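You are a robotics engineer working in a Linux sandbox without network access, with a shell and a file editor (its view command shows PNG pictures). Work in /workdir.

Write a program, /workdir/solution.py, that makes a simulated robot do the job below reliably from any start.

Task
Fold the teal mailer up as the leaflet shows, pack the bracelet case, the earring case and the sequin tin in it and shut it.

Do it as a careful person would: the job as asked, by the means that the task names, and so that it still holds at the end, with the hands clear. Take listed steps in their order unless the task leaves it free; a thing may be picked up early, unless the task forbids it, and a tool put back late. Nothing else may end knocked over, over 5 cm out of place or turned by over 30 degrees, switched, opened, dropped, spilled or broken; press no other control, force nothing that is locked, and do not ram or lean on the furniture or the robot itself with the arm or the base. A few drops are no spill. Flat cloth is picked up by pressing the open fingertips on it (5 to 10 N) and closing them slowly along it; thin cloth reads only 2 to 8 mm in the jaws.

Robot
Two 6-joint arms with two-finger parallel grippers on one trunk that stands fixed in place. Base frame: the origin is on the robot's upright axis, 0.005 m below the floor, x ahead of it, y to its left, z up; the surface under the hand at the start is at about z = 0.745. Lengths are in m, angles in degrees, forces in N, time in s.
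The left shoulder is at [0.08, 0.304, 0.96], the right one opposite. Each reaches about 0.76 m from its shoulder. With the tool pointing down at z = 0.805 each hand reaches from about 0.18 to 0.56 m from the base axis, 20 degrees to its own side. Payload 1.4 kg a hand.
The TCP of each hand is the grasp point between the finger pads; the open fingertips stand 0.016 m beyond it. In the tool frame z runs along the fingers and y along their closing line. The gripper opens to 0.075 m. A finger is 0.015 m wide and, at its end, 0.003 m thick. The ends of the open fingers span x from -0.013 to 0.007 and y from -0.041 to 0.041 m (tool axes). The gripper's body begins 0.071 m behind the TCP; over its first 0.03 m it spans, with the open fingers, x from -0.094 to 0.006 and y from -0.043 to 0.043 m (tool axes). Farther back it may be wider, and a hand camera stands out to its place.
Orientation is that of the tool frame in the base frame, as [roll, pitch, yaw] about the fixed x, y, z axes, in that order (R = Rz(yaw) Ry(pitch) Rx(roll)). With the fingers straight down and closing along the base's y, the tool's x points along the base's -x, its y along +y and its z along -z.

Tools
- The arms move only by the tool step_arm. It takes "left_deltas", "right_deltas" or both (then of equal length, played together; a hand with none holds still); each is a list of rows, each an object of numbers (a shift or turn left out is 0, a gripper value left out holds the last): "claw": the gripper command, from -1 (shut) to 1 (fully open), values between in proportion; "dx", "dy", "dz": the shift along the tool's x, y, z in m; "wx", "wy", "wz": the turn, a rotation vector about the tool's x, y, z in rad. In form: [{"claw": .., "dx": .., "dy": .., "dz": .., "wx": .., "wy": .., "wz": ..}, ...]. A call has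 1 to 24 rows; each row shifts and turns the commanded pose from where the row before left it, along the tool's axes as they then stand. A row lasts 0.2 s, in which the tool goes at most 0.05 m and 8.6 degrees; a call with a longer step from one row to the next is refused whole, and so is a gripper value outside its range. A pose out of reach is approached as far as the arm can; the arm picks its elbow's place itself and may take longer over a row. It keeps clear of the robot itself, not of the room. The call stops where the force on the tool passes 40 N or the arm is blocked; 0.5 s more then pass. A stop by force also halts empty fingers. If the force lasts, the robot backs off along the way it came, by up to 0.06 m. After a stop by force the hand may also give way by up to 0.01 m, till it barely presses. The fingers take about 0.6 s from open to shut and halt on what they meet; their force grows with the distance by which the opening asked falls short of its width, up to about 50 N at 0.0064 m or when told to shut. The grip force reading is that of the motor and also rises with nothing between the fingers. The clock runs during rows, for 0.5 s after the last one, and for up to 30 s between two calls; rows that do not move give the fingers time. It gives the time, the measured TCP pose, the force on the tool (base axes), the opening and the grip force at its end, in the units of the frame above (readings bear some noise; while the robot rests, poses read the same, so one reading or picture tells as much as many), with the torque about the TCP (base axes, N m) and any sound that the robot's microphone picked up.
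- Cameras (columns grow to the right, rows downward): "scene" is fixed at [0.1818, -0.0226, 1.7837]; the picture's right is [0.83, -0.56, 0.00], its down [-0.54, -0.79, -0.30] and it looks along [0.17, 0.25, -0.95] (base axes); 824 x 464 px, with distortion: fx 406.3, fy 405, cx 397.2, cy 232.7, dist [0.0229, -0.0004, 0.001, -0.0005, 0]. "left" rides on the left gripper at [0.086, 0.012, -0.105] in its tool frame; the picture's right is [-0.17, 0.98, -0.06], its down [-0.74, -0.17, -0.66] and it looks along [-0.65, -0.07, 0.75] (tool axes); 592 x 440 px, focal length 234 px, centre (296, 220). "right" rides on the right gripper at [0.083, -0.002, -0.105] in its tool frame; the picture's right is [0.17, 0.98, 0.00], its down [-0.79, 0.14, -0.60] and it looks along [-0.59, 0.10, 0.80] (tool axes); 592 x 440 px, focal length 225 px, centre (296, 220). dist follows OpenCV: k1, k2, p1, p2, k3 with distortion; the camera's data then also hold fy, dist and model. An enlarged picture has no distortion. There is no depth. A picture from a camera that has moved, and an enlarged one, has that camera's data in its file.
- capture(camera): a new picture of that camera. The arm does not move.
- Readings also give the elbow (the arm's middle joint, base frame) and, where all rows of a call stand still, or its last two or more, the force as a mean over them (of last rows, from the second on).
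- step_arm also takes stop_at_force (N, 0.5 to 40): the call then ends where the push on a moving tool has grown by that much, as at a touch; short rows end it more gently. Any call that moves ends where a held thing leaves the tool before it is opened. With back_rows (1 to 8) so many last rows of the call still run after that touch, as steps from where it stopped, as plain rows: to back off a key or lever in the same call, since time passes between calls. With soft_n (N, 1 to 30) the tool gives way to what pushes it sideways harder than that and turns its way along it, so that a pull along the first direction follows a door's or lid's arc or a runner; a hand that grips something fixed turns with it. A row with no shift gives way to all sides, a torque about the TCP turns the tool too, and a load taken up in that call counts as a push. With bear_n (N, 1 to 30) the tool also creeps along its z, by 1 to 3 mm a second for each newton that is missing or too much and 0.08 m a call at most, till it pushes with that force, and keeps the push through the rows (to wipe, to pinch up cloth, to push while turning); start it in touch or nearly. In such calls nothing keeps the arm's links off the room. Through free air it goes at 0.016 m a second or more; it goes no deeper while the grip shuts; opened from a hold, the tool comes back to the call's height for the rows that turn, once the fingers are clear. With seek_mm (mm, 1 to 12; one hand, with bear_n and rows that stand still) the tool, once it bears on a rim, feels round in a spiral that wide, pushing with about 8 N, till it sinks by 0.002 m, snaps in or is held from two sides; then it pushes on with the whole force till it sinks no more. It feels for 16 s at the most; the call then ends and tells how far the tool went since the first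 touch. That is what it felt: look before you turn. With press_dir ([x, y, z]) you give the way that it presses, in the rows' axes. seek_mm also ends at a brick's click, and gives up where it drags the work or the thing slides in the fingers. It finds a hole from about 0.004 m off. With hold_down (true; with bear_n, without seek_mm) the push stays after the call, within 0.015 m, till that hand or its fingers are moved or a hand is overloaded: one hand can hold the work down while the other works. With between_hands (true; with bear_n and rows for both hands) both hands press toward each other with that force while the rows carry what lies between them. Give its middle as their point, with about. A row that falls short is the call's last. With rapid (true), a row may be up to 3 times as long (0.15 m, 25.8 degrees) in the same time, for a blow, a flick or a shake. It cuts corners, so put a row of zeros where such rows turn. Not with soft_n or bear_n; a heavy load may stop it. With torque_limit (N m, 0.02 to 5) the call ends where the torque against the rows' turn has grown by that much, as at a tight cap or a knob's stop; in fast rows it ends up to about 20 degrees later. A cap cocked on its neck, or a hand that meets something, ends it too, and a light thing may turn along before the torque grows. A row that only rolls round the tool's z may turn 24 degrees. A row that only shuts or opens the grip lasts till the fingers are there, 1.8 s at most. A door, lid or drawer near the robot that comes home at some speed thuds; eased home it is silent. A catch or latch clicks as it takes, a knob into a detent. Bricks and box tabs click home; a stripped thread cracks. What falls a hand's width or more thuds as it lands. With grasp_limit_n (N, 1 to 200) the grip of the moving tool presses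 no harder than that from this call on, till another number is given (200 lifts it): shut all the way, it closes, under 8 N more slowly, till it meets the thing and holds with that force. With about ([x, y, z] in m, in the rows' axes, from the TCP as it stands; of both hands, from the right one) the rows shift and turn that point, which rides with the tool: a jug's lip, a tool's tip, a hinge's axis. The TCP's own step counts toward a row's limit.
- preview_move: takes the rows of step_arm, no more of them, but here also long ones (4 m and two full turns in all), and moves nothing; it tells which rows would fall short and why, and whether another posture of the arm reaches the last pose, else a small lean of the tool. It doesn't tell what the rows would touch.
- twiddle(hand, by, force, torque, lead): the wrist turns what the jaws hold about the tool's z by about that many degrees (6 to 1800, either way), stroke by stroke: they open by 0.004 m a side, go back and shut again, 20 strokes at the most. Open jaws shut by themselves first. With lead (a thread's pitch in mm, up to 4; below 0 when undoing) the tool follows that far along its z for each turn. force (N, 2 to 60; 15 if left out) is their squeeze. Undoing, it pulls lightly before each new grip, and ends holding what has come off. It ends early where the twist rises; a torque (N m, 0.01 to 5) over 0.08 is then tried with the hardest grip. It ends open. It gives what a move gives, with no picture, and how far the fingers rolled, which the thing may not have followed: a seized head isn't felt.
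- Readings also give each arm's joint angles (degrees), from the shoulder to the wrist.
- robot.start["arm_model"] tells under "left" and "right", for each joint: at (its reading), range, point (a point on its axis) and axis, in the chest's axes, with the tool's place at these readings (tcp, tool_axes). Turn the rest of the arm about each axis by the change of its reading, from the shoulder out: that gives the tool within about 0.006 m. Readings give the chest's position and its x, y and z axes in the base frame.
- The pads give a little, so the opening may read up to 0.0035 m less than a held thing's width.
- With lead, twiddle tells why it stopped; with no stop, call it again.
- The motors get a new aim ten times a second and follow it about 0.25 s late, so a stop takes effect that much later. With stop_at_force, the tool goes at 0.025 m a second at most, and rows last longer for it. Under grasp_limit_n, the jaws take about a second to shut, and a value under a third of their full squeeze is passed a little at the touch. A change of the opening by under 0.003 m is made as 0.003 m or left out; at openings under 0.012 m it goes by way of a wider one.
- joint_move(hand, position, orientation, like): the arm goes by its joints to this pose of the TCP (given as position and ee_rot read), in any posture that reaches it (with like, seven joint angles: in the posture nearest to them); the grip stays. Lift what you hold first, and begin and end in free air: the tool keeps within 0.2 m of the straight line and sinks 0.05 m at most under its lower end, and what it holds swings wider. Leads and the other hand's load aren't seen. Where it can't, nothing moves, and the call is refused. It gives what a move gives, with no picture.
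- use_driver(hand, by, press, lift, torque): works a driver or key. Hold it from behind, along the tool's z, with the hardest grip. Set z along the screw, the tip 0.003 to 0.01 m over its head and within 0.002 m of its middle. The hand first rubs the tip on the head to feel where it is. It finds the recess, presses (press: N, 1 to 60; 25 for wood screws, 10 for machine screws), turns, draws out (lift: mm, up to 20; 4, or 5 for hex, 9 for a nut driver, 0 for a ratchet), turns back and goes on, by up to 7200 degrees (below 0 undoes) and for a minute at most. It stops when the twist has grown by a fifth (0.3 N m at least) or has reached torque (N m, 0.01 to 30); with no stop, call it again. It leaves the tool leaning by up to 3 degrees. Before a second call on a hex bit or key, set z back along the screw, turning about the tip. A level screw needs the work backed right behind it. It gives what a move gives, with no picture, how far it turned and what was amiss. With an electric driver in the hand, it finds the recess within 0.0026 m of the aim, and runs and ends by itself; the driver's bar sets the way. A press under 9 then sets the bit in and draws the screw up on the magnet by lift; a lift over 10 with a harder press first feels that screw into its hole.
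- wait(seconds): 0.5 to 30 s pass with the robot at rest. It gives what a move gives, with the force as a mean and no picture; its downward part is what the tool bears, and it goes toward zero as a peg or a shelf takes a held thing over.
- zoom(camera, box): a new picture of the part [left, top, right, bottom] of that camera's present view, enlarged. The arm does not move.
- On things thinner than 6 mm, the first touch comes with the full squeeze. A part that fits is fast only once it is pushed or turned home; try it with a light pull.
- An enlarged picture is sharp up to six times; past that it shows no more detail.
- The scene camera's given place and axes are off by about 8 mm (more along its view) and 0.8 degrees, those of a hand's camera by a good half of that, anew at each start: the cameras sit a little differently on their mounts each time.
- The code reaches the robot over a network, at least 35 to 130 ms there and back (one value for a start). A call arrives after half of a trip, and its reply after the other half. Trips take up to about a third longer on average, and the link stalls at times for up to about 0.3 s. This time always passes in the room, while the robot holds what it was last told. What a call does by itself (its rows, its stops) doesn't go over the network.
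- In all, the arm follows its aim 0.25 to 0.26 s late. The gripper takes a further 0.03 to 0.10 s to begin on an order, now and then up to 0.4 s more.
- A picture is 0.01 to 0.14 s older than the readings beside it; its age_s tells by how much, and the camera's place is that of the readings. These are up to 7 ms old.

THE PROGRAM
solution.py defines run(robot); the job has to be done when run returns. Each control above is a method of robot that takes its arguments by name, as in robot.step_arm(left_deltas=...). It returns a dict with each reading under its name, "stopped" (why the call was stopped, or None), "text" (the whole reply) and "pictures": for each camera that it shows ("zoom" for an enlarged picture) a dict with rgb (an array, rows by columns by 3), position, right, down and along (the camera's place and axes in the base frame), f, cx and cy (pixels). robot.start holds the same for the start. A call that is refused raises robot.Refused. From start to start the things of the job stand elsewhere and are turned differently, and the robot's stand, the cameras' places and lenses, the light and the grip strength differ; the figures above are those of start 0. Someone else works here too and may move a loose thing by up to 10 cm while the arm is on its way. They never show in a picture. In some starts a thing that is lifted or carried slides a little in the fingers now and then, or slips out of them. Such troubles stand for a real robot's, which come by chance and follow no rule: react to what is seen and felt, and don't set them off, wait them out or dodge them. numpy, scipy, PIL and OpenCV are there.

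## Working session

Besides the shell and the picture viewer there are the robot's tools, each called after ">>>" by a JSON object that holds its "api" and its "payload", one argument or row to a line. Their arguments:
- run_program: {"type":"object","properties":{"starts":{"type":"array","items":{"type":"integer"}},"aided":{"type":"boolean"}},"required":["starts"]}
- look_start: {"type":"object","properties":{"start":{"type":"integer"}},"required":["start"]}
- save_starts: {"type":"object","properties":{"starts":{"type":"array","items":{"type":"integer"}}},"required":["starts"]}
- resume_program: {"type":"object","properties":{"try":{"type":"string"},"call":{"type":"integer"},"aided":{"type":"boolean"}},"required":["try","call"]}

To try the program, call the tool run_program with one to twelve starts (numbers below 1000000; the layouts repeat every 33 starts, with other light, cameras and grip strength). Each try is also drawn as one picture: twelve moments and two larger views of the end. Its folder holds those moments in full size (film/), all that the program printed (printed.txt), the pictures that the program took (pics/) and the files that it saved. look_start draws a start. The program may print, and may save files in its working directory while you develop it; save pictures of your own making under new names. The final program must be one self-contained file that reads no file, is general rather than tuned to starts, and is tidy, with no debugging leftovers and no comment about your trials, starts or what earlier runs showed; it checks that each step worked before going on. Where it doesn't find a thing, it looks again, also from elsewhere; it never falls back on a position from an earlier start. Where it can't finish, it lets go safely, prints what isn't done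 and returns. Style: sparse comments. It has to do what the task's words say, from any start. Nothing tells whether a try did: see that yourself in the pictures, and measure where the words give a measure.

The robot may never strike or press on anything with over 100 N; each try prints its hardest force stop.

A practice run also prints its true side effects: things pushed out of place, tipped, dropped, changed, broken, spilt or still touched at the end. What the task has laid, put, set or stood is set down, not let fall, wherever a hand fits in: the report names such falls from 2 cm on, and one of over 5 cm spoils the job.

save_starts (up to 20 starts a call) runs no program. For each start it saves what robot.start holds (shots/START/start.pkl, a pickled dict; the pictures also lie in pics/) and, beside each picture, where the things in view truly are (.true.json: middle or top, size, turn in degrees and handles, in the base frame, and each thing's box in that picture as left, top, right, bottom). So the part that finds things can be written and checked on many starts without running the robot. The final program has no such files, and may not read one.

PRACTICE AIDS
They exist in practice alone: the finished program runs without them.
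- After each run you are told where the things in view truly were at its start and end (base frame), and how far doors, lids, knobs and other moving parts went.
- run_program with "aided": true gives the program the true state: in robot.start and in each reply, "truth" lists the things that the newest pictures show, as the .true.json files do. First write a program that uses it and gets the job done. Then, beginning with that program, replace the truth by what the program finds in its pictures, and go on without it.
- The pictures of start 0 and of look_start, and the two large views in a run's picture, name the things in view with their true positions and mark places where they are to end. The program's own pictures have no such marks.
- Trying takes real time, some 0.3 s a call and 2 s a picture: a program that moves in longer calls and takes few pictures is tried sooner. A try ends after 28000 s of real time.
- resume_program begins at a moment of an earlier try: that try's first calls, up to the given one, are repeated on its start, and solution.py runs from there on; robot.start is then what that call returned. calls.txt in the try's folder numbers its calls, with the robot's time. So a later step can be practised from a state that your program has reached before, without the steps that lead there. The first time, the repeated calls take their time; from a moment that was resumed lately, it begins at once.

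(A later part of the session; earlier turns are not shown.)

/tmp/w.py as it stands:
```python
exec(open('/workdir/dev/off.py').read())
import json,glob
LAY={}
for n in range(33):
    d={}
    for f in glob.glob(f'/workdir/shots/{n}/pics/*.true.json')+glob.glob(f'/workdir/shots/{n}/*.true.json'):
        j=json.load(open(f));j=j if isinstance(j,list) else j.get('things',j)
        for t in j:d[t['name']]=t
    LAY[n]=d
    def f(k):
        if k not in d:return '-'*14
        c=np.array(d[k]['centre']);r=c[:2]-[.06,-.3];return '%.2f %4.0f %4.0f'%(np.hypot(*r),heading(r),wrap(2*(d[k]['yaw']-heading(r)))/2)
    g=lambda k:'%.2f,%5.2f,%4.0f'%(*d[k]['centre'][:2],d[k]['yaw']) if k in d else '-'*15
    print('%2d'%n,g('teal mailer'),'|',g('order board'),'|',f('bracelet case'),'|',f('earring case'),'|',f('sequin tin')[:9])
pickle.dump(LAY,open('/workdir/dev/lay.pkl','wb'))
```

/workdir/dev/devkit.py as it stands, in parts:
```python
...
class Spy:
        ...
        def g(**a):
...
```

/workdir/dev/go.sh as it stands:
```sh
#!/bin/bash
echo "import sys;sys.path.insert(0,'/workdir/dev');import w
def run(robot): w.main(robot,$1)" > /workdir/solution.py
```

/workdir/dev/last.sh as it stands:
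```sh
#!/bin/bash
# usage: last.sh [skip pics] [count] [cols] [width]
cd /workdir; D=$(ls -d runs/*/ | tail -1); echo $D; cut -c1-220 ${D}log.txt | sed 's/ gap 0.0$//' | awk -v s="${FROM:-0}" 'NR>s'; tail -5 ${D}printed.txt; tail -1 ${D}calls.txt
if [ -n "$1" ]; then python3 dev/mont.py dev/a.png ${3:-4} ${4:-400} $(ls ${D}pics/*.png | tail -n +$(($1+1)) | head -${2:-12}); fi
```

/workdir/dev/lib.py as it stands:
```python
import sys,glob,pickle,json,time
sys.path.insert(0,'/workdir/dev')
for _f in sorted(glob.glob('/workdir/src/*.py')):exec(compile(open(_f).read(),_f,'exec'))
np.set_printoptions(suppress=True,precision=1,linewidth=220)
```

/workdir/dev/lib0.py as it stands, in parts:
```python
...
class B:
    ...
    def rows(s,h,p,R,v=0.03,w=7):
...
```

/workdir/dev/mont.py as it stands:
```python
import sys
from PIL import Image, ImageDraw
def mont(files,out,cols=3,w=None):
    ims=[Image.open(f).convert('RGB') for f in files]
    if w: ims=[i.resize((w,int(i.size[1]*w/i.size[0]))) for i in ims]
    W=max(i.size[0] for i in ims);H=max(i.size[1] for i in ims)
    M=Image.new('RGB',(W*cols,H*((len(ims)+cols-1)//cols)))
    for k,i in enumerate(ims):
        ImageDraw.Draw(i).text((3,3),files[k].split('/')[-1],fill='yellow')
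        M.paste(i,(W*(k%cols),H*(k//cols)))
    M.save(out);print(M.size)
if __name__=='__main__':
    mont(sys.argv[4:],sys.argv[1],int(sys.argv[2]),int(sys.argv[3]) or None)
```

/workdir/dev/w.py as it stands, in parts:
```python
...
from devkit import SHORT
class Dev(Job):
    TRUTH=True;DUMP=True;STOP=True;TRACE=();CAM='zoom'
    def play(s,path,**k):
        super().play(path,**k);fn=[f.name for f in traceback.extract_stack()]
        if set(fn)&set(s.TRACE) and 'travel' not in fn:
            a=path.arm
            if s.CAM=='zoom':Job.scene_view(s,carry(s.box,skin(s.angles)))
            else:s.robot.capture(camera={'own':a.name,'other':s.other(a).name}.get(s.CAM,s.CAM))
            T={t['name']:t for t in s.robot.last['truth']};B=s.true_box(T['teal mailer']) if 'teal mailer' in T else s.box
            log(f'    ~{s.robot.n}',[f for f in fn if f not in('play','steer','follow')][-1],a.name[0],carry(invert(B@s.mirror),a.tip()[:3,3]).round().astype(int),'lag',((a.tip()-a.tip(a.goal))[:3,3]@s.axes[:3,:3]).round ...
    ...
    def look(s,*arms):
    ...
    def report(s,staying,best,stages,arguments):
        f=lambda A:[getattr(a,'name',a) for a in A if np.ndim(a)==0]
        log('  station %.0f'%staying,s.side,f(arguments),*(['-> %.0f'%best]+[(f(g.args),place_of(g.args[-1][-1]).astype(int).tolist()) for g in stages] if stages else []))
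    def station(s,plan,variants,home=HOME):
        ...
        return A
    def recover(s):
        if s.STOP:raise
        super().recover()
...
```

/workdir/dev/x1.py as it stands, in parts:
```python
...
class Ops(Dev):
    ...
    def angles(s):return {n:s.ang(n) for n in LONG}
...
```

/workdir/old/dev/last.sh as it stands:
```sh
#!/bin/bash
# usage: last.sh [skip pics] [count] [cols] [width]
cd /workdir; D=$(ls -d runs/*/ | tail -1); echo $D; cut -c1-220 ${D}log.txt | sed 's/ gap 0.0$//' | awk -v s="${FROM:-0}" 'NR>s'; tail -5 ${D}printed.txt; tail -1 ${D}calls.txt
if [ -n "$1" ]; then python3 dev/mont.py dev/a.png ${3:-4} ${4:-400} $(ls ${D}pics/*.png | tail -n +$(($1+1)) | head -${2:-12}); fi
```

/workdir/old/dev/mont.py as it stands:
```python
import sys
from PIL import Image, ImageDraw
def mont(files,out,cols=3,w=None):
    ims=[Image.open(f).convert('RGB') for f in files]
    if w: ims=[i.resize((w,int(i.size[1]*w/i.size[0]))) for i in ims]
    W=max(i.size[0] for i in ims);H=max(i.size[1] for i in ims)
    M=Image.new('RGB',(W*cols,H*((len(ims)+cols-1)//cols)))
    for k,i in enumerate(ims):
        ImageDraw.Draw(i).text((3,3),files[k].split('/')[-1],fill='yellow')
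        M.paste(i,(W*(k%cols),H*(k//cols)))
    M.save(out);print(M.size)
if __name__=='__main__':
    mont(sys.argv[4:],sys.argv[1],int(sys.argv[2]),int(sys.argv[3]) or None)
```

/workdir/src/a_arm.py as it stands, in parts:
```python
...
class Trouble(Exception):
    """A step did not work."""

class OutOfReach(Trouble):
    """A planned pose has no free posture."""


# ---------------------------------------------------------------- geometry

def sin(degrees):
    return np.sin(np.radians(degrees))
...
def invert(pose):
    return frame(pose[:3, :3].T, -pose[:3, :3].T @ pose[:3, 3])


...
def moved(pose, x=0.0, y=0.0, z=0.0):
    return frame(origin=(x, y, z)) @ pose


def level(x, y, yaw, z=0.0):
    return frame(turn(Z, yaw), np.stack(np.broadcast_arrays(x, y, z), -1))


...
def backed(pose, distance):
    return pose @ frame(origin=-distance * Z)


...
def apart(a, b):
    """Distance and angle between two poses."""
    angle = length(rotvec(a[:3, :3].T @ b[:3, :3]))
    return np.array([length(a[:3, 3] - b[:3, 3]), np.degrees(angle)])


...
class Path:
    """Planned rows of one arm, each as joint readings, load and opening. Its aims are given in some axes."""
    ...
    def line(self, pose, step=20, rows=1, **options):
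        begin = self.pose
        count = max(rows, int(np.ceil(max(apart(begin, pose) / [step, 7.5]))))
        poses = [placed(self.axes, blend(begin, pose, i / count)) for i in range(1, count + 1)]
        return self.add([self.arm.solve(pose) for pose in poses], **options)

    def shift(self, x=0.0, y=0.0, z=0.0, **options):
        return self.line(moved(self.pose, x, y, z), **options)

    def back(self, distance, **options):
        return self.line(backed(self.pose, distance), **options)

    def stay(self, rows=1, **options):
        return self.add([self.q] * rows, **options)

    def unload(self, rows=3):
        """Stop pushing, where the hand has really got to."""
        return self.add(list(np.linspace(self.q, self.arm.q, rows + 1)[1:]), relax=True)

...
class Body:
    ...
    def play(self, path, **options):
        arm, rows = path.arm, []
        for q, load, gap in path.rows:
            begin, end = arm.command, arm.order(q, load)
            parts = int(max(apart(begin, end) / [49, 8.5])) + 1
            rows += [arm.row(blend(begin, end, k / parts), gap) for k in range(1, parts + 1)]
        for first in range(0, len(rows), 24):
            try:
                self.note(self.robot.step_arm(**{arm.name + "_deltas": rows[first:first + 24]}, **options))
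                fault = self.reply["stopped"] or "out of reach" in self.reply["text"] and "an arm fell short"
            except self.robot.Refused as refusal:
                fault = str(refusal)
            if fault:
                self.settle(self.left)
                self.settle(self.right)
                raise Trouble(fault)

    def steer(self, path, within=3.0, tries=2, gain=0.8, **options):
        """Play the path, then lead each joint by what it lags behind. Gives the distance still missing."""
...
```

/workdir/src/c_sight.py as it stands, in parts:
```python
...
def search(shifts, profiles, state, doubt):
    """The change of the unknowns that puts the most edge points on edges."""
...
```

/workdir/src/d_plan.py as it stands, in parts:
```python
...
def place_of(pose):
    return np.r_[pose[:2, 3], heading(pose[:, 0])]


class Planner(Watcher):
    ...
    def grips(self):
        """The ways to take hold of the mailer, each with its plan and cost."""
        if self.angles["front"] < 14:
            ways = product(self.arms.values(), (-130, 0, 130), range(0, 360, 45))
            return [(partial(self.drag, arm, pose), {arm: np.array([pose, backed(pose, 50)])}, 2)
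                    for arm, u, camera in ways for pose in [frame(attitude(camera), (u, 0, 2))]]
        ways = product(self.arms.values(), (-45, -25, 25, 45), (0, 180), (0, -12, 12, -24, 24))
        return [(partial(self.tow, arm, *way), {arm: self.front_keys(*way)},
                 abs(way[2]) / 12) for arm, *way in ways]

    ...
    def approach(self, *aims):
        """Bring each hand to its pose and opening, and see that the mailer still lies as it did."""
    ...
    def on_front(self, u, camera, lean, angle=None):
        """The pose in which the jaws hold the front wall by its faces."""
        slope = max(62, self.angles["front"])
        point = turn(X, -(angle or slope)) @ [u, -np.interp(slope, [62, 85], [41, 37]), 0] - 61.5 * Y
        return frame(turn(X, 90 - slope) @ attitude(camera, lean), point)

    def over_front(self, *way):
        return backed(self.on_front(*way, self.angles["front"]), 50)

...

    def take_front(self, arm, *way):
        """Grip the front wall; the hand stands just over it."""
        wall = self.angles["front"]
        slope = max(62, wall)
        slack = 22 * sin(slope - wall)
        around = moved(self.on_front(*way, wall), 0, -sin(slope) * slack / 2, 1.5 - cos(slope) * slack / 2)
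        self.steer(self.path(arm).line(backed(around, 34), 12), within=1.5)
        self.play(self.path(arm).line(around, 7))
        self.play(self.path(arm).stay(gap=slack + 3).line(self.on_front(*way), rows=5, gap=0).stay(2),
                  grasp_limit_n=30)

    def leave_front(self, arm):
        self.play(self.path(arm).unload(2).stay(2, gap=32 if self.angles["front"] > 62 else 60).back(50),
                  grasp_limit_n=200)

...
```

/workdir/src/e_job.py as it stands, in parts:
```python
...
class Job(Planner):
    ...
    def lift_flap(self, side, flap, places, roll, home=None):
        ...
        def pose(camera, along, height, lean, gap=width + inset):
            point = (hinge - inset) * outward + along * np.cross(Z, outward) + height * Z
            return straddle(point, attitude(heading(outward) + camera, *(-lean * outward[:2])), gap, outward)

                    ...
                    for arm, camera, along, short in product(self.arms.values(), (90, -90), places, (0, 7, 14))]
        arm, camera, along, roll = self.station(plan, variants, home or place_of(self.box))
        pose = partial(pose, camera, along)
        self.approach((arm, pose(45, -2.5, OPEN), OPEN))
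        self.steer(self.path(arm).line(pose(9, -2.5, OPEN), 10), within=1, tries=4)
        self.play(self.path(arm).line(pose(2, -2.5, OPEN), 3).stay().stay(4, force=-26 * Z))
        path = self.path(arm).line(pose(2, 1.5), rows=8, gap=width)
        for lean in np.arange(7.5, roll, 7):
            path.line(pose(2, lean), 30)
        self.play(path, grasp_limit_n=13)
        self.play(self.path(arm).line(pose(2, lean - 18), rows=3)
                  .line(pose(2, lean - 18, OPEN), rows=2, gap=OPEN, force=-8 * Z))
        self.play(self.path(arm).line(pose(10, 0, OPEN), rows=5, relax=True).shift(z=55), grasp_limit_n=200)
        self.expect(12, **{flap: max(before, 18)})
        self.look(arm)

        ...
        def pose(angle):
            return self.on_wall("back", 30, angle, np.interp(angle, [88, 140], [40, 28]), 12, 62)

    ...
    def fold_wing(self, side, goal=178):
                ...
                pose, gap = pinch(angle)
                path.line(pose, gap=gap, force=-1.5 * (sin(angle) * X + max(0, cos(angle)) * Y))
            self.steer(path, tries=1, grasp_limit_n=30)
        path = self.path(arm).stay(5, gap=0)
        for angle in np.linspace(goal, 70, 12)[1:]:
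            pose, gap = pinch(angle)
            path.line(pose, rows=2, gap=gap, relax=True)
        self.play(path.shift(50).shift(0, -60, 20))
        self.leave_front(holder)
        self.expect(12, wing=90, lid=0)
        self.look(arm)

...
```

View /workdir/dev/a.png

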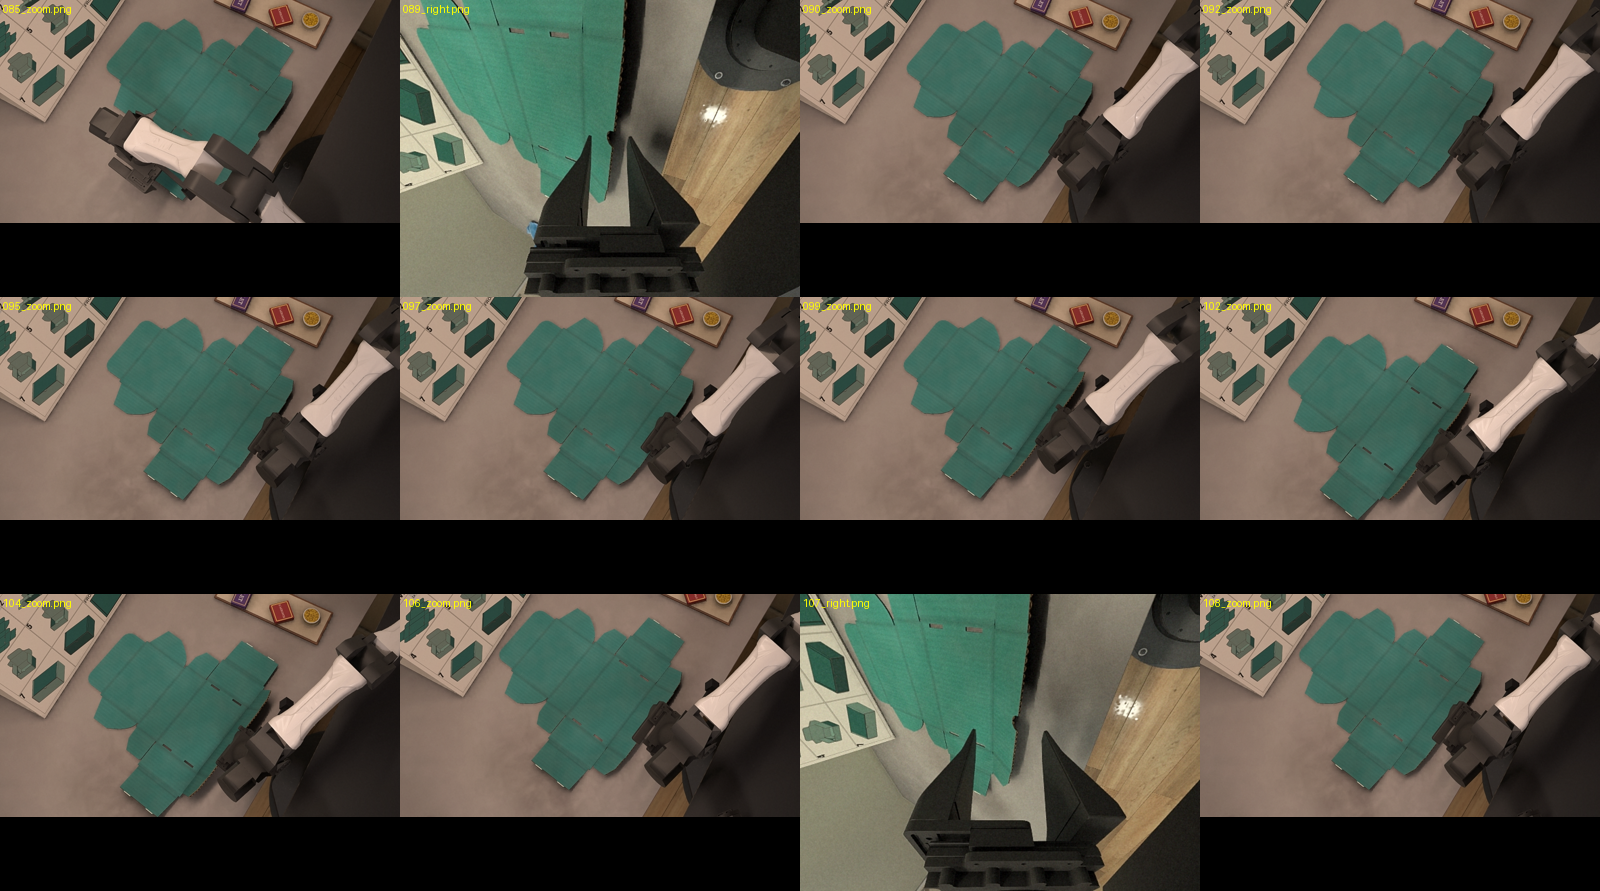

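```bash
cd /workdir && cat > dev/ed.py <<'E'
import glob
def sub(a,b,count=1):
    hits=[f for f in sorted(glob.glob('/workdir/src/*.py'))+['/workdir/dev/w.py'] if a in open(f).read()]
    assert len(hits)==1,(hits,a[:80])
    t=open(hits[0]).read();assert count==0 or t.count(a)==count,(t.count(a),a[:80]);open(hits[0],'w').write(t.replace(a,b))
def method(name,new):
    """replace a whole def"""
    import re
    for f in sorted(glob.glob('/workdir/src/*.py')):
        t=open(f).read();m=re.search(r'^( *)def '+name+r'\(',t,re.M)
        if m:
            e=re.compile(r'\n+(?= {0,%d}[^ \n])|\n*\Z'%len(m[1])).search(t,m.end());open(f,'w').write(t[:m.start()]+new.strip('\n')+t[e.start():]);return
    raise KeyError(name)
E
python3 - <<'E'
import sys;sys.path.insert(0,'dev')
from ed import *
sub('''class OutOfReach(Trouble):
    """A planned pose has no free posture."""
''','''class OutOfReach(Trouble):
    """A planned pose has no free posture."""


class Slipped(Trouble):
    """What the jaws held has left them."""
''')
sub("                raise Trouble(fault)","                raise (Slipped if \"left the tool\" in fault else Trouble)(fault)")
sub('''        self.play(path, grasp_limit_n=13)
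        self.play(self.path(arm).line(pose(2, lean - 18), rows=3)
                  .line(pose(2, lean - 18, OPEN), rows=2, gap=OPEN, force=-8 * Z))
        self.play(self.path(arm).line(pose(10, 0, OPEN), rows=5, relax=True).shift(z=55), grasp_limit_n=200)
''','''        path.line(pose(2, lean - 18), rows=3).line(pose(2, lean - 18, OPEN), rows=2, gap=OPEN, force=-8 * Z)
        with suppress(Slipped):
            self.play(path, grasp_limit_n=13)
        self.play(self.path(arm).line(pose(10, 0, OPEN), rows=5, gap=OPEN, relax=True).shift(z=55), grasp_limit_n=200)
''')
sub("            path.line(pose(2, lean), 30)\n        path.line(","            path.line(pose(2, lean), 30)\n        path.stay(2).line(")
method('take_front','''
    def around_front(self, *way):
        """The pose from which the jaws close on the front wall, and the room that it takes up between them."""
        wall = self.angles["front"]
        slope = max(62, wall)
        slack = 22 * sin(slope - wall)
        return moved(self.on_front(*way, wall), 0, -sin(slope) * slack / 2, 1.5 - cos(slope) * slack / 2), slack

    def take_front(self, arm, *way):
        around, slack = self.around_front(*way)
        self.steer(self.path(arm).line(backed(around, 34), 12), within=1.5)
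        self.play(self.path(arm).line(around, 7))
        self.steer(self.path(arm).stay(gap=slack + 3).line(self.on_front(*way), rows=5, gap=0).stay(2),
                   grasp_limit_n=30)
''')
method('leave_front','''
    def leave_front(self, arm, *way):
        path = self.path(arm).unload(2).line(self.around_front(*way)[0], rows=4, gap=32)
        self.play(path.stay().back(50), grasp_limit_n=200)
''')
method('tow','''
    def tow(self, arm, way, boxes):
        """Slide the mailer by its front wall."""
        self.approach((arm, self.over_front(*way), 32))
        self.take_front(arm, *way)
        held, path = moved(self.on_front(*way), z=1), Path(arm)
        for before, after in zip(boxes, boxes[1:]):
            path.line(after @ held, 12, rows=1 + int(apart(before, after)[1] / 4))
        try:
            self.steer(path)
        finally:
            self.box = level(*place_of(arm.tip() @ invert(held)), self.box[2, 3])
            self.doubt[:3] = 12, 12, 6
        self.leave_front(arm, *way)
        self.look(arm)
''')
sub("partial(self.tow, arm, *way)","partial(self.tow, arm, way)")
sub("self.leave_front(holder)","self.leave_front(holder, *way)")
sub("fn=[f.name for f in traceback.extract_stack()]\n","""fn=[f.name for f in traceback.extract_stack()];a=path.arm
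        print(json.dumps([s.robot.n,a.name,[f for f in fn if f not in('play','steer','follow')][-1]]+[np.round(x,2).tolist() for x in(a.goal,a.q,a.slack,a.load,path.rows[-1][0]-path.rows[max(-2,-len(path.rows))][0])]),file=JL,flush=True)
""")
sub("class Dev(Job):","JL=open('joints.txt','w')\nclass Dev(Job):")
sub("[(f(g.args),","[(f(g.args)+[a for a in g.args if isinstance(a,list)],")
E
dev/go.sh "ck='080_start12/ck03.pkl'"
```

```text
(no output)
```

>>> {"api": "resume_program", "payload": {
  "try": "080_start12",
  "call": 69,
  "aided": true
}}

```text
start 12: the program ran to its end; ended at 850 s after 420 calls; force stops 0; side effects: none; picture: runs/082_start12/film.png
truly, at the start (base frame, m): teal mailer middle [0.4, 0.095, 0.742], turned -98.0 degrees; bracelet case middle [0.498, -0.207, 0.758], turned 96.0 degrees; teal mailer inside top [0.404, 0.094, 0.744], turned -98.0 degrees; earring case middle [0.388, -0.193, 0.758], turned 134.0 degrees; sequin tin middle [0.317, -0.218, 0.758], turned -92.0 degrees; teal mailer front wall middle [0.308, 0.107, 0.742], turned to 0.0 degrees (shut 90.0, open 0.0); teal mailer left front ear middle [0.326, 0.228, 0.742], turned to -0.0 degrees (shut 90.0, open 0.0); teal mailer right front ear middle [0.293, -0.014, 0.742], turned to -0.0 degrees (shut 90.0, open 0.0); teal mailer left outer wall middle [0.418, 0.223, 0.742], turned to 0.0 degrees (shut 90.0, open 0.0); teal mailer right outer wall middle [0.383, -0.034, 0.742], turned to 0.0 degrees (shut 90.0, open 0.0); teal mailer back wall middle [0.492, 0.082, 0.742], turned to -0.0 degrees (shut 90.0, open 0.0); teal mailer left wall top middle [0.422, 0.258, 0.742], turned to 0.0 degrees (shut 90.0, open 0.0); teal mailer right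 wall top middle [0.378, -0.069, 0.742], turned to 0.0 degrees (shut 90.0, open 0.0); teal mailer right inner wall middle [0.373, -0.103, 0.742], turned to 0.0 degrees (shut 90.0, open 0.0); order board middle [0.418, -0.208, 0.745], turned -89.0 degrees; teal mailer left inner wall middle [0.427, 0.292, 0.742], turned to 0.0 degrees (shut 90.0, open 0.0)
truly, at the end (base frame, m): teal mailer middle [0.402, 0.206, 0.742], turned -65.0 degrees; bracelet case middle [0.497, -0.207, 0.758], turned 97.0 degrees; teal mailer inside top [0.406, 0.207, 0.744], turned -65.0 degrees; earring case middle [0.388, -0.193, 0.758], turned 134.0 degrees; teal mailer right inner wall middle [0.447, 0.108, 0.808], turned to 71.9 degrees (shut 90.0, open 0.0); teal mailer right front ear middle [0.41, 0.101, 0.775], turned to 83.8 degrees (shut 90.0, open 0.0); teal mailer right wall top middle [0.46, 0.081, 0.795], turned to 39.1 degrees (shut 90.0, open 0.0); teal mailer right outer wall middle [0.452, 0.099, 0.767], turned to 52.1 degrees (shut 90.0, open 0.0); teal mailer right back ear middle [0.478, 0.132, 0.775], turned to 82.9 degrees (shut 90.0, open 0.0); teal mailer front wall middle [0.344, 0.179, 0.773], turned to 84.8 degrees (shut 90.0, open 0.0); teal mailer right lid wing middle [0.527, 0.142, 0.863], turned to 0.1 degrees (shut 90.0, open 0.0); teal mailer back wall middle [0.461, 0.233, 0.774], turned to 83.8 degrees (shut 90.0, open 0.0); teal mailer lid middle [0.481, 0.242, 0.862], turned to -11.1 degrees (shut 90.0, open 0.0); teal mailer tuck flap middle [0.497, 0.249, 0.947], turned to 16.6 degrees (shut 90.0, open 0.0); teal mailer left front ear middle [0.327, 0.28, 0.775], turned to 80.8 degrees (shut 90.0, open 0.0); teal mailer left back ear middle [0.395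, 0.312, 0.775], turned to 79.8 degrees (shut 90.0, open 0.0)
truly, parts that move: teal mailer front wall turns from 90 (shut) to 0 (open) degrees: 0 at the start, 0 to 150.3 on the way, 84.8 at the end; teal mailer left front ear turns from 90 (shut) to 0 (open) degrees: -0 at the start, -33.1 to 155 on the way, 80.8 at the end; teal mailer right front ear turns from 90 (shut) to 0 (open) degrees: -0 at the start, -33.1 to 156.1 on the way, 83.8 at the end; teal mailer left outer wall turns from 90 (shut) to 0 (open) degrees: 0 at the start, -0.2 to 0.7 on the way, 0 at the end; teal mailer right outer wall turns from 90 (shut) to 0 (open) degrees: 0 at the start, 0 to 94.2 on the way, 52.1 at the end; teal mailer back wall turns from 90 (shut) to 0 (open) degrees: -0 at the start, -0 to 153.7 on the way, 83.8 at the end; teal mailer left wall top turns from 90 (shut) to 0 (open) degrees: 0 at the start, 0 to 0.4 on the way, 0.3 at the end; teal mailer right wall top turns from 90 (shut) to 0 (open) degrees: 0 at the start, -0.4 to 70.4 on the way, 39.1 at the end
```

```bash
cd /workdir && bash dev/last.sh
```

```text
runs/082_start12/
[3] start the right wall #69 t=0 real=0
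  station 54 right ['right', -90, 0, 38] -> 5 (['right', [25, 0, 0]], [404, 156, -97])
  #73 404,88,742 y-97 F=26 Li=17 |520,0.83 e-1,1,0
  #82 426,151,742 y-98 F=25 Li=17 |506,0.81 e-4,-1,-0!
  station 1 right ['left', -90, 0, 52]
  #87 426,151,742 y-98 F=25 |425,0.87 e-0,0,-0
  #93 !! stopped in row 18 (left hand): the held thing left the tool; the commanded pose is now the measured one
  #98 426,152,742 y-99 F=25 Ri=18 |429,0.85 e1,0,0
[4] start the tuck flap #98 t=154 real=52
  station 106 right ['left', 90, -25, 38] -> 5 (['left', [-45, 180, 0]], [366, 178, 0])
  #101 426,152,742 y-99 F=25 Li=17 Ri=18 |538,0.80 e-2,0,1
  #112 359,216,742 y-3 F=25 Li=17 Ri=18 |488,0.80 e0,1,-0
  station 0 right ['left', 90, -25, 38]
  #115 359,216,742 y-3 |355,0.80 e-4,3,0!
  #124 358,210,742 y-3 T=16 |365,0.81 e-5,3,-0!
[5] raise the back wall #124 t=199 real=116
  station 1 left ['left']
  #129 358,210,742 y-3 F=25 T=16 |643,0.76 e-5,0,-0! Rfe-4
  #163 !! the right forearm leant on something, up to 8 N
  #164 !! the right forearm leant on something, up to 5 N
  #167 358,210,742 y-3 B=86 F=25 L=-9 Lbe=-27 T=17 |319,0.59 e1,2,-0 Lbe-6
[6] raise the front wall #167 t=259 real=184
  station 6 left ['right', 50]
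  #173 358,210,742 y-3 B=86 F=25 L=-9 Rbe=-27 Ri=18 T=17 |390,0.70 e-2,1,0
  #198 357,213,742 y-4 B=86 F=87 L=-9 Lfe=-15 Rbe=-27 Rfe=-15 Ri=18 T=17 |316,0.71 e-1,0,-0
[7] turn the right back ear in #198 t=306 real=237
  station 1958 right [70, <bound method Job.on_back_ear of <w.Dev object at 0x7f9201db5400>>, 0] -> 4 (['left', [-45, 180, 0]], [411, 109, -91])
  #202 357,213,742 y-4 B=86 F=87 L=-9 Lbe=-27 Lfe=-15 Li=17 Rfe=-15 T=17 |360,0.72 e1,-0,-0
  #212 416,117,742 y-90 B=79 F=87 L=-11 Lbe=-26 Lfe=-15 Li=17 Rfe=-15 |452,0.70 e2,0,-0
  station 0 right [70, <bound method Job.on_back_ear of <w.Dev object at 0x7f9201db5400>>, 0]
  #218 416,117,742 y-90 Lbe=-26 Lfe=-15 Li=17 Rbe=-26 Ri=18 |651,0.70 e-2,-2,-0
  #238 416,117,742 y-90 Lbe=-26 Lfe=-15 Li=17 Rbe=83 Rfe=-15 Ri=18 |535,0.77 e1,0,-0
[8] turn the right front ear in #238 t=375 real=325
  station 33 right [70, functools.partial(<bound method Job.on_front_ear of <w.Dev object at 0x7f9201db5400>>, 15), 40] -> 5 (['left', [-45, 180, 0]], [448, 86, -52])
  #242 416,117,742 y-90 B=78 F=87 L=-11 Lbe=-26 Lfe=-15 Li=17 Rbe=83 Rfe=-15 |434,0.68 e0,-0,-0
  #250 455,87,742 y-52 B=78 F=85 L=-11 Lbe=-25 Lfe=-15 Li=17 Rbe=83 Rfe=-15 |433,0.63 e1,-1,-0
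  station 1 right [70, functools.partial(<bound method Job.on_front_ear of <w.Dev object at 0x7f9201db5400>>, 15), 0]
  #257 455,87,742 y-52 Lbe=-25 Lfe=-15 Li=17 Rbe=83 Rfe=-15 Ri=18 |537,0.66 e-1,1,-0
  #269 455,87,742 y-52 F=84 Lbe=-25 Lfe=-15 Li=17 Rbe=83 Rfe=84 |538,0.66 e1,1,-0
[9] turn the left back ear in #269 t=444 real=403
  station 103 right [70, <bound method Job.on_back_ear of <w.Dev object at 0x7f9201db5400>>, 0] -> 4 (['left', [-45, 180, 0]], [405, 111, -91])
  #273 455,87,742 y-52 B=79 F=84 L=-11 Lbe=-25 Lfe=-15 Li=17 Rbe=83 Rfe=84 |423,0.61 e2,-0,-0
  #281 409,114,742 y-91 B=77 F=84 L=-11 Lbe=-23 Lfe=-15 Li=17 Rbe=83 Rfe=84 |403,0.66 e1,-1,-0
  station 0 left [70, <bound method Job.on_back_ear of <w.Dev object at 0x7f9201db5400>>, 0]
  #286 409,114,742 y-91 Lbe=-23 Li=17 Rbe=83 Rfe=84 Ri=18 |688,0.69 e-1,-3,-0
  #306 409,113,742 y-92 Lbe=80 Lfe=-15 Li=17 Rbe=83 Rfe=84 Ri=18 |651,0.72 e-1,-2,1
[10] turn the left front ear in #306 t=505 real=475
  station 1 left [70, functools.partial(<bound method Job.on_front_ear of <w.Dev object at 0x7f9201db5400>>, 15), 14]
  #312 409,113,742 y-92 Lbe=80 Lfe=-15 Li=17 Rbe=83 Rfe=84 Ri=18 |596,0.71 e0,-2,0
  #326 408,112,742 y-92 F=85 Lbe=80 Lfe=82 Rbe=83 Rfe=84 Ri=18 |572,0.73 e0,-2,0 Lfe+4
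[11] lock the right wall #326 t=546 real=520
  station 44 right [24, 32] -> 4 (['left', [-45, 180, 0]], [383, 137, -65])
  #330 408,112,742 y-92 B=77 F=85 L=-11 Lbe=80 Lfe=82 Li=17 Rbe=83 Rfe=84 |406,0.63 e1,-1,0
  #340 394,137,742 y-66 B=77 F=83 L=-11 Lbe=80 Lfe=82 Li=17 Lo=1 Rbe=83 Rfe=84 |448,0.62 e1,-2,0
  station 1 right [0, 20]
  #346 394,137,742 y-66 B=77 F=83 Lbe=80 Lfe=82 Li=17 Lo=1 Ri=18 |860,0.70 e-1,-3,0
  #362 394,136,742 y-66 B=77 F=83 Lbe=80 Lfe=82 Rbe=83 Rfe=84 Ri=15 Ro=42 |476,0.62 e-1,-1,0
  #378 394,136,742 y-66 B=79 F=82 Lbe=80 Lfe=82 Rbe=83 Rfe=84 Ri=20 Ro=52 Rt=38 |555,0.62 e0,-2,0 Rt+11 Ri+21
  #398 389,142,742 y-65 B=82 F=83 L=-11 Lfe=81 Rbe=83 Rfe=84 Ri=72 Ro=52 Rt=38 T=17 |565,0.58 e0,1,0
  station 1 right [0, 20]
  #403 389,142,742 y-65 L=-11 Lbe=80 Lfe=81 Rbe=83 Rfe=84 Ri=72 Ro=52 Rt=38 |614,0.64 e2,-0,0 Ri+4
  #407 389,142,742 y-65 B=82 F=83 Lbe=80 Lfe=81 Rbe=83 Rfe=84 Ri=72 Ro=52 Rt=38 |511,0.72 e0,-1,1
  #424 389,142,742 y-64 B=86 F=87 Lbe=80 Lfe=81 Rbe=84 Rfe=84 Ri=72 Ro=51 Rt=38 |501,0.69 e-2,-1,-0 Rfe-5 Rbe-4 Rt+17 Ri-17
  #443 393,172,742 y-66 B=84 F=86 L=-11 Lfe=81 Rbe=83 Rfe=84 Ri=72 Ro=52 Rt=39 T=17 |588,0.63 e0,1,-0
  station 2 right [0, 32]
  #448 393,172,742 y-66 L=-11 Lbe=80 Lfe=81 Rbe=83 Rfe=84 Ri=72 Ro=52 Rt=39 |574,0.68 e1,-0,-0 Rt+7
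  #452 393,172,742 y-66 B=84 F=86 Lbe=80 Lfe=81 Rbe=83 Rfe=84 Ri=72 Ro=52 Rt=39 |489,0.77 e0,-1,-0
  #469 393,172,742 y-66 B=86 F=87 Lbe=80 Lfe=81 Rbe=83 Rfe=84 Ri=72 Ro=46 Rt=39 |459,0.69 e-2,-1,0 Rbe-5 Rt+16 Ri-16
  #489 402,206,742 y-65 B=84 F=85 L=-11 Lfe=81 Rbe=83 Rfe=84 Ri=72 Ro=52 Rt=39 T=17 |602,0.64 e0,2,-0
STOPPED at 11 lock the right wall
489 849.7 s zoom
```

```bash
cd /workdir && grep -n "def " dev/x1.py | head -50
```

```text
8:    def ang(s,n):return s.angle(LONG[n])
9:    def see(s,*cams):
13:    def drag(s,x,y,yaw,f=11,z=55):
29:    def pinch(s,name,along,roll=45,sq=13,f=26,slow=8,inset=None,a=None):
33:        def PB(d,z,lean,gap):
55:    def margin(s,a,P):return float(a.ease(P))
56:    def move(s,x,y,yaw,a=None):
58:        def A(u,t,slope,side,lx,dz=0):return frame(turn(X,90-slope)@attitude(side,lx,0),np.array([u,-61.5-r*cos(t),r*sin(t)+dz])*MM)
78:    def back(s,top=142,U=-30):
80:        def chain(b,D,lean=40):
98:    def wallP(s,end,U,t,lean,side,lx,r=50,off=0):
101:    def crease(s,a,end,P,goal=156,f=14):
114:    def back2(s,U=-30):
119:    def angles(s):return {n:s.ang(n) for n in LONG}
120:    def spot(s,name,u,v,off,**ang):
123:    def check(s,tag=''):
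129:    def fake(s,**ang):
134:    def unhold(s,a,up=.09):
136:    def front(s,U=-22):
145:    def ear(s,side,end,top=158):
148:        def P(t,off=0):
160:    def fear(s,side,top=160):
162:        def P(t,wall,off=0,up=0,roll=None):
176:    def square(s,side,f=7):
178:        def P(wf,wb,dz=0):
191:    def sideP(s,side,t1,phi,lean,gap,r=46,V=-22,off=0):
196:    def holdat(s,side,u,gap=.07,f=22,v=-14):
199:    def side0(s,side,top=97,V=-14,r=42):
201:        def P(t1,phi,slope,off=0):return s.P(*s.spot(side+' inner',sg*(168+r),V,off,**{side+' outer':t1,side+' top':0,side+' inner':phi}),turn(Y,sg*(90-slope))@attitude(270,0,-20))
212:    def roof(s,side,lean=46,r=13,f=27):
214:        def P(t1,phi,h2,off=0):return s.P(*s.spot(side+' inner',sg*(168+r),-5,off+5,**{side+' outer':t1,side+' top':h2,side+' inner':phi-h2}),turn(Z,yaw)@attitude(90+90*sg,sg*lean,0))
228:    def hs(s,side):log('      h',s.ang(side+' outer'),s.ang(side+' top'),s.ang(side+' inner'),'FB',s.ang('front'),s.ang('back'))
229:    def rollP(s,side,t1,phi,lean,r=44,V=-18,off=0):
234:    def side1(s,side):
242:    def side2(s,side):
255:    def wallhold(s,side,f=16):
259:    def top(s,side,fs=(6,12,20,28),lean=46):
266:    def letgo(s,a):
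268:    def wing(s,side,top=178,along=55):
270:        def P(t,off=0):
285:    def wallhold2(s,side,f=16,v=-32,lean=30):
289:    def shove(s,side,x,y,yaw):
295:    def tuck1(s,side,top=115,lu=0):
297:        def P(t,up=0,fw=0):
307:    def pinchP(s,side,t,lid,lean,r=44,off=0,slack=0,lu=0,U=45):
314:    def tuck2(s,side,top=178,lean=8):
325:    def shut(s,side,t=120,r=30,end=73):
343:    def pack(s,name):
```

```bash
cd /workdir && sed -n 212,258p dev/x1.py; sed -i 's/if np.ndim(a)==0\]$/if np.ndim(a)==0 and not callable(a)]/' dev/w.py; dev/go.sh "ck='082_start12/ck11.pkl',until=12,TRACE=['flatten_top'],CAM='other',TRIES=1"; python3 - <<'E'
import sys;sys.path.insert(0,'dev')
from ed import *
sub("    def recover(s):","""    TRIES=0
    def attempt(s,name,work,done):
        if not s.TRIES:return super().attempt(name,work,done)
        for _ in range(s.TRIES):
            work()
            if done():return True
    def recover(s):""")
E
```

```text
    def roof(s,side,lean=46,r=13,f=27):
        a=s.b.arms[side];sg=-1 if side=='left' else 1;f0=s.ang(side+' inner')+s.ang(side+' top');t0=s.ang(side+' outer')
        def P(t1,phi,h2,off=0):return s.P(*s.spot(side+' inner',sg*(168+r),-5,off+5,**{side+' outer':t1,side+' top':h2,side+' inner':phi-h2}),turn(Z,yaw)@attitude(90+90*sg,sg*lean,0))
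        for yaw in(0,8,-8,16,-16,24,-24):
            if min(a.ease(P(t0,f0,0,12)),a.ease(P(90,90,90)))>5:break
        log('roof yaw',yaw)
        s.go(Path(a).shift([0,0,.04]).swing(frame(origin=s.F(sg*.03,0,.03))@P(t0,f0,0,12),gap=.025))
        s.steer(Path(a).line(P(t0,f0,0,12)));s.check()
        for t1,phi in[(t0+(90-t0)*k,f0+20*k) for k in np.linspace(.25,1,4)]+[(90,65),(90,85)]:
            s.steer(Path(a).line(P(t1,phi,(phi-f0)/5),rows=2),tries=1);s.check(phi);s.hs(side)
        for k in(.3,.6,1):
            s.go(Path(a).line(P(90,90,13+77*k),rows=4,force=s.F(-sg*4,0,-f*k)),tag='roof');s.hs(side);s.check()
        for i in range(3):s.go(Path(a).stay(10).stay(10,force=s.F(-sg*2,0,-f)));s.hs(side)
        s.pic(side)
        s.go(Path(a).line(a.tip(),rows=4,relax=True).shift(s.F(sg*.01,0,.02),rows=3).shift(s.F(sg*.07,0,0),rows=5).shift(s.F(sg*.01,0,.03)));s.see(side)
        s.fake(**{side+' inner':40,side+' top':48,side+' outer':50})
    def hs(s,side):log('      h',s.ang(side+' outer'),s.ang(side+' top'),s.ang(side+' inner'),'FB',s.ang('front'),s.ang('back'))
    def rollP(s,side,t1,phi,lean,r=44,V=-18,off=0):
        sg=-1 if side=='left' else 1;h2=np.interp(phi,[80,150,165,180],[45,85,85,62])
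        p=s.spot(side+' inner',sg*(168+r),V,off+1.5,**{side+' outer':90,side+' top':h2,side+' inner':phi-h2});s.A[side+' outer']=t1
        gap=(100.5-sg*p[0])/cos(lean)*MM
        return s.M@about(sg*.0982*X,turn(Y,sg*(90-t1)))@invert(s.M)@s.finger(*p,(turn(Y,sg*lean)@attitude(270,0,-20),),gap,(sg,0,0)),gap
    def side1(s,side):
        a=s.b.arms[side];sg=-1 if side=='left' else 1;f0=s.ang(side+' inner')+s.ang(side+' top');t0=s.ang(side+' outer')
        P,g=s.rollP(side,t0-6,95,7)
        s.go(Path(a).swing(P@frame(origin=(0,0,-.05)),gap=g+.006));s.steer(Path(a).line(P@frame(origin=(0,0,-.02))));s.check();s.pic(side)
        s.go(Path(a).line(P,.007));s.check()
        for t in np.linspace(t0+8,90,4):
            P,g=s.rollP(side,t,90,np.interp(t,[t0,90],[9,18]));s.steer(Path(a).line(P,rows=2,gap=g),tries=1,tag='up');s.hs(side);s.check(t)
        s.pic(side)
    def side2(s,side):
        a=s.b.arms[side];sg=-1 if side=='left' else 1;p=Path(a);s.b.heard=''
        Q=lambda l,z:s.P(sg*95.5,-18,z,turn(Y,-sg*l)@attitude(270,0,-20))
        for phi in(105,120,135,150,160,170,180):
            P,g=s.rollP(side,90,phi,np.interp(phi,[90,150,180],[18,-6,0]));p.line(P,rows=2,gap=g-.002,force=(0,0,-3*sin(phi)))
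        s.go(p.stay(3,gap=0),tag='shut',grasp_limit_n=35);s.hs(side);s.pic(side);s.save('shut');s.letgo(s.R if a is s.L else s.L)
        if 'click' not in s.b.heard:
            s.go(Path(a).stay(2,gap=.015,relax=True).line(Q(0,48),rows=4).stay(2),tag='up');s.hs(side);s.go(Path(a).stay(3,gap=0),tag='regrip');s.hs(side)
        for l in(6,12,18,24):
            if 'click' in s.b.heard:break
            s.go(Path(a).line(Q(l,47),rows=4,force=(0,0,-12)).stay(2),tag='roll');s.hs(side);s.check(l)
        s.go(Path(a).line(a.tip(),rows=3,relax=True).stay(4,gap=.04),grasp_limit_n=200)
        s.go(Path(a).line(s.P(sg*92,-18,95,270,0,-20)));s.see(side)
    def wallhold(s,side,f=16):
        a=s.b.arms[side];sg=-1 if side=='left' else 1;P=lambda z:s.P(sg*95,-12,z,270,0,-20)
        s.steer(Path(a).swing(P(90),gap=.03));s.steer(Path(a).line(P(42),.008))
        s.go(Path(a).stay(4,gap=.005).stay(3,force=(0,0,-f)),tag='hold')
```

>>> {"api": "resume_program", "payload": {
  "try": "082_start12",
  "call": 326,
  "aided": true
}}

```text
start 12: the program ran to its end; ended at 682 s after 86 calls; force stops 0; side effects: none; picture: runs/083_start12/film.png
truly, at the start (base frame, m): teal mailer middle [0.4, 0.095, 0.742], turned -98.0 degrees; bracelet case middle [0.498, -0.207, 0.758], turned 96.0 degrees; teal mailer inside top [0.404, 0.094, 0.744], turned -98.0 degrees; earring case middle [0.388, -0.193, 0.758], turned 134.0 degrees; sequin tin middle [0.317, -0.218, 0.758], turned -92.0 degrees; teal mailer front wall middle [0.308, 0.107, 0.742], turned to 0.0 degrees (shut 90.0, open 0.0); teal mailer left front ear middle [0.326, 0.228, 0.742], turned to -0.0 degrees (shut 90.0, open 0.0); teal mailer right front ear middle [0.293, -0.014, 0.742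], turned to -0.0 degrees (shut 90.0, open 0.0); teal mailer left outer wall middle [0.418, 0.223, 0.742], turned to 0.0 degrees (shut 90.0, open 0.0); teal mailer right outer wall middle [0.383, -0.034, 0.742], turned to 0.0 degrees (shut 90.0, open 0.0); teal mailer back wall middle [0.492, 0.082, 0.742], turned to -0.0 degrees (shut 90.0, open 0.0); teal mailer left wall top middle [0.422, 0.258, 0.742], turned to 0.0 degrees (shut 90.0, open 0.0); teal mailer right wall top middle [0.378, -0.069, 0.742], turned to 0.0 degrees (shut 90.0, open 0.0); teal mailer right inner wall middle [0.373, -0.103, 0.742], turned to 0.0 degrees (shut 90.0, open 0.0); order board middle [0.418, -0.208, 0.745], turned -89.0 degrees; teal mailer left inner wall middle [0.427, 0.292, 0.742], turned to 0.0 degrees (shut 90.0, open 0.0)
truly, at the end (base frame, m): teal mailer middle [0.392, 0.147, 0.742], turned -66.0 degrees; bracelet case middle [0.498, -0.207, 0.758], turned 96.0 degrees; teal mailer inside top [0.396, 0.148, 0.744], turned -66.0 degrees; sequin tin middle [0.317, -0.218, 0.758], turned -92.0 degrees; teal mailer right inner wall middle [0.437, 0.048, 0.808], turned to 71.7 degrees (shut 90.0, open 0.0); teal mailer right wall top middle [0.449, 0.022, 0.795], turned to 38.0 degrees (shut 90.0, open 0.0); teal mailer right front ear middle [0.398, 0.042, 0.776], turned to 83.8 degrees (shut 90.0, open 0.0); teal mailer right outer wall middle [0.441, 0.039, 0.767], turned to 51.5 degrees (shut 90.0, open 0.0); teal mailer right back ear middle [0.468, 0.073, 0.776], turned to 82.9 degrees (shut 90.0, open 0.0); teal mailer right lid wing middle [0.519, 0.083, 0.862], turned to 0.1 degrees (shut 90.0, open 0.0); teal mailer front wall middle [0.333, 0.12, 0.773],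 turned to 82.8 degrees (shut 90.0, open 0.0); teal mailer lid middle [0.473, 0.184, 0.861], turned to -11.3 degrees (shut 90.0, open 0.0); teal mailer back wall middle [0.452, 0.174, 0.774], turned to 82.6 degrees (shut 90.0, open 0.0); teal mailer tuck flap middle [0.491, 0.192, 0.946], turned to 16.6 degrees (shut 90.0, open 0.0); teal mailer left front ear middle [0.316, 0.221, 0.775], turned to 81.1 degrees (shut 90.0, open 0.0); teal mailer left back ear middle [0.386, 0.253, 0.776], turned to 80.1 degrees (shut 90.0, open 0.0)
truly, parts that move: teal mailer front wall turns from 90 (shut) to 0 (open) degrees: 0 at the start, 0 to 150.3 on the way, 82.8 at the end; teal mailer left front ear turns from 90 (shut) to 0 (open) degrees: -0 at the start, -33.1 to 155 on the way, 81.1 at the end; teal mailer right front ear turns from 90 (shut) to 0 (open) degrees: -0 at the start, -33.1 to 156.1 on the way, 83.8 at the end; teal mailer left outer wall turns from 90 (shut) to 0 (open) degrees: 0 at the start, -0.2 to 0.2 on the way, 0.2 at the end; teal mailer right outer wall turns from 90 (shut) to 0 (open) degrees: 0 at the start, 0 to 93 on the way, 51.5 at the end; teal mailer back wall turns from 90 (shut) to 0 (open) degrees: -0 at the start, -0 to 153.7 on the way, 82.6 at the end; teal mailer left wall top turns from 90 (shut) to 0 (open) degrees: 0 at the start, 0 to 0.4 on the way, 0.4 at the end; teal mailer right wall top turns from 90 (shut) to 0 (open) degrees: 0 at the start, -0.4 to 67.3 on the way, 38 at the end
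```

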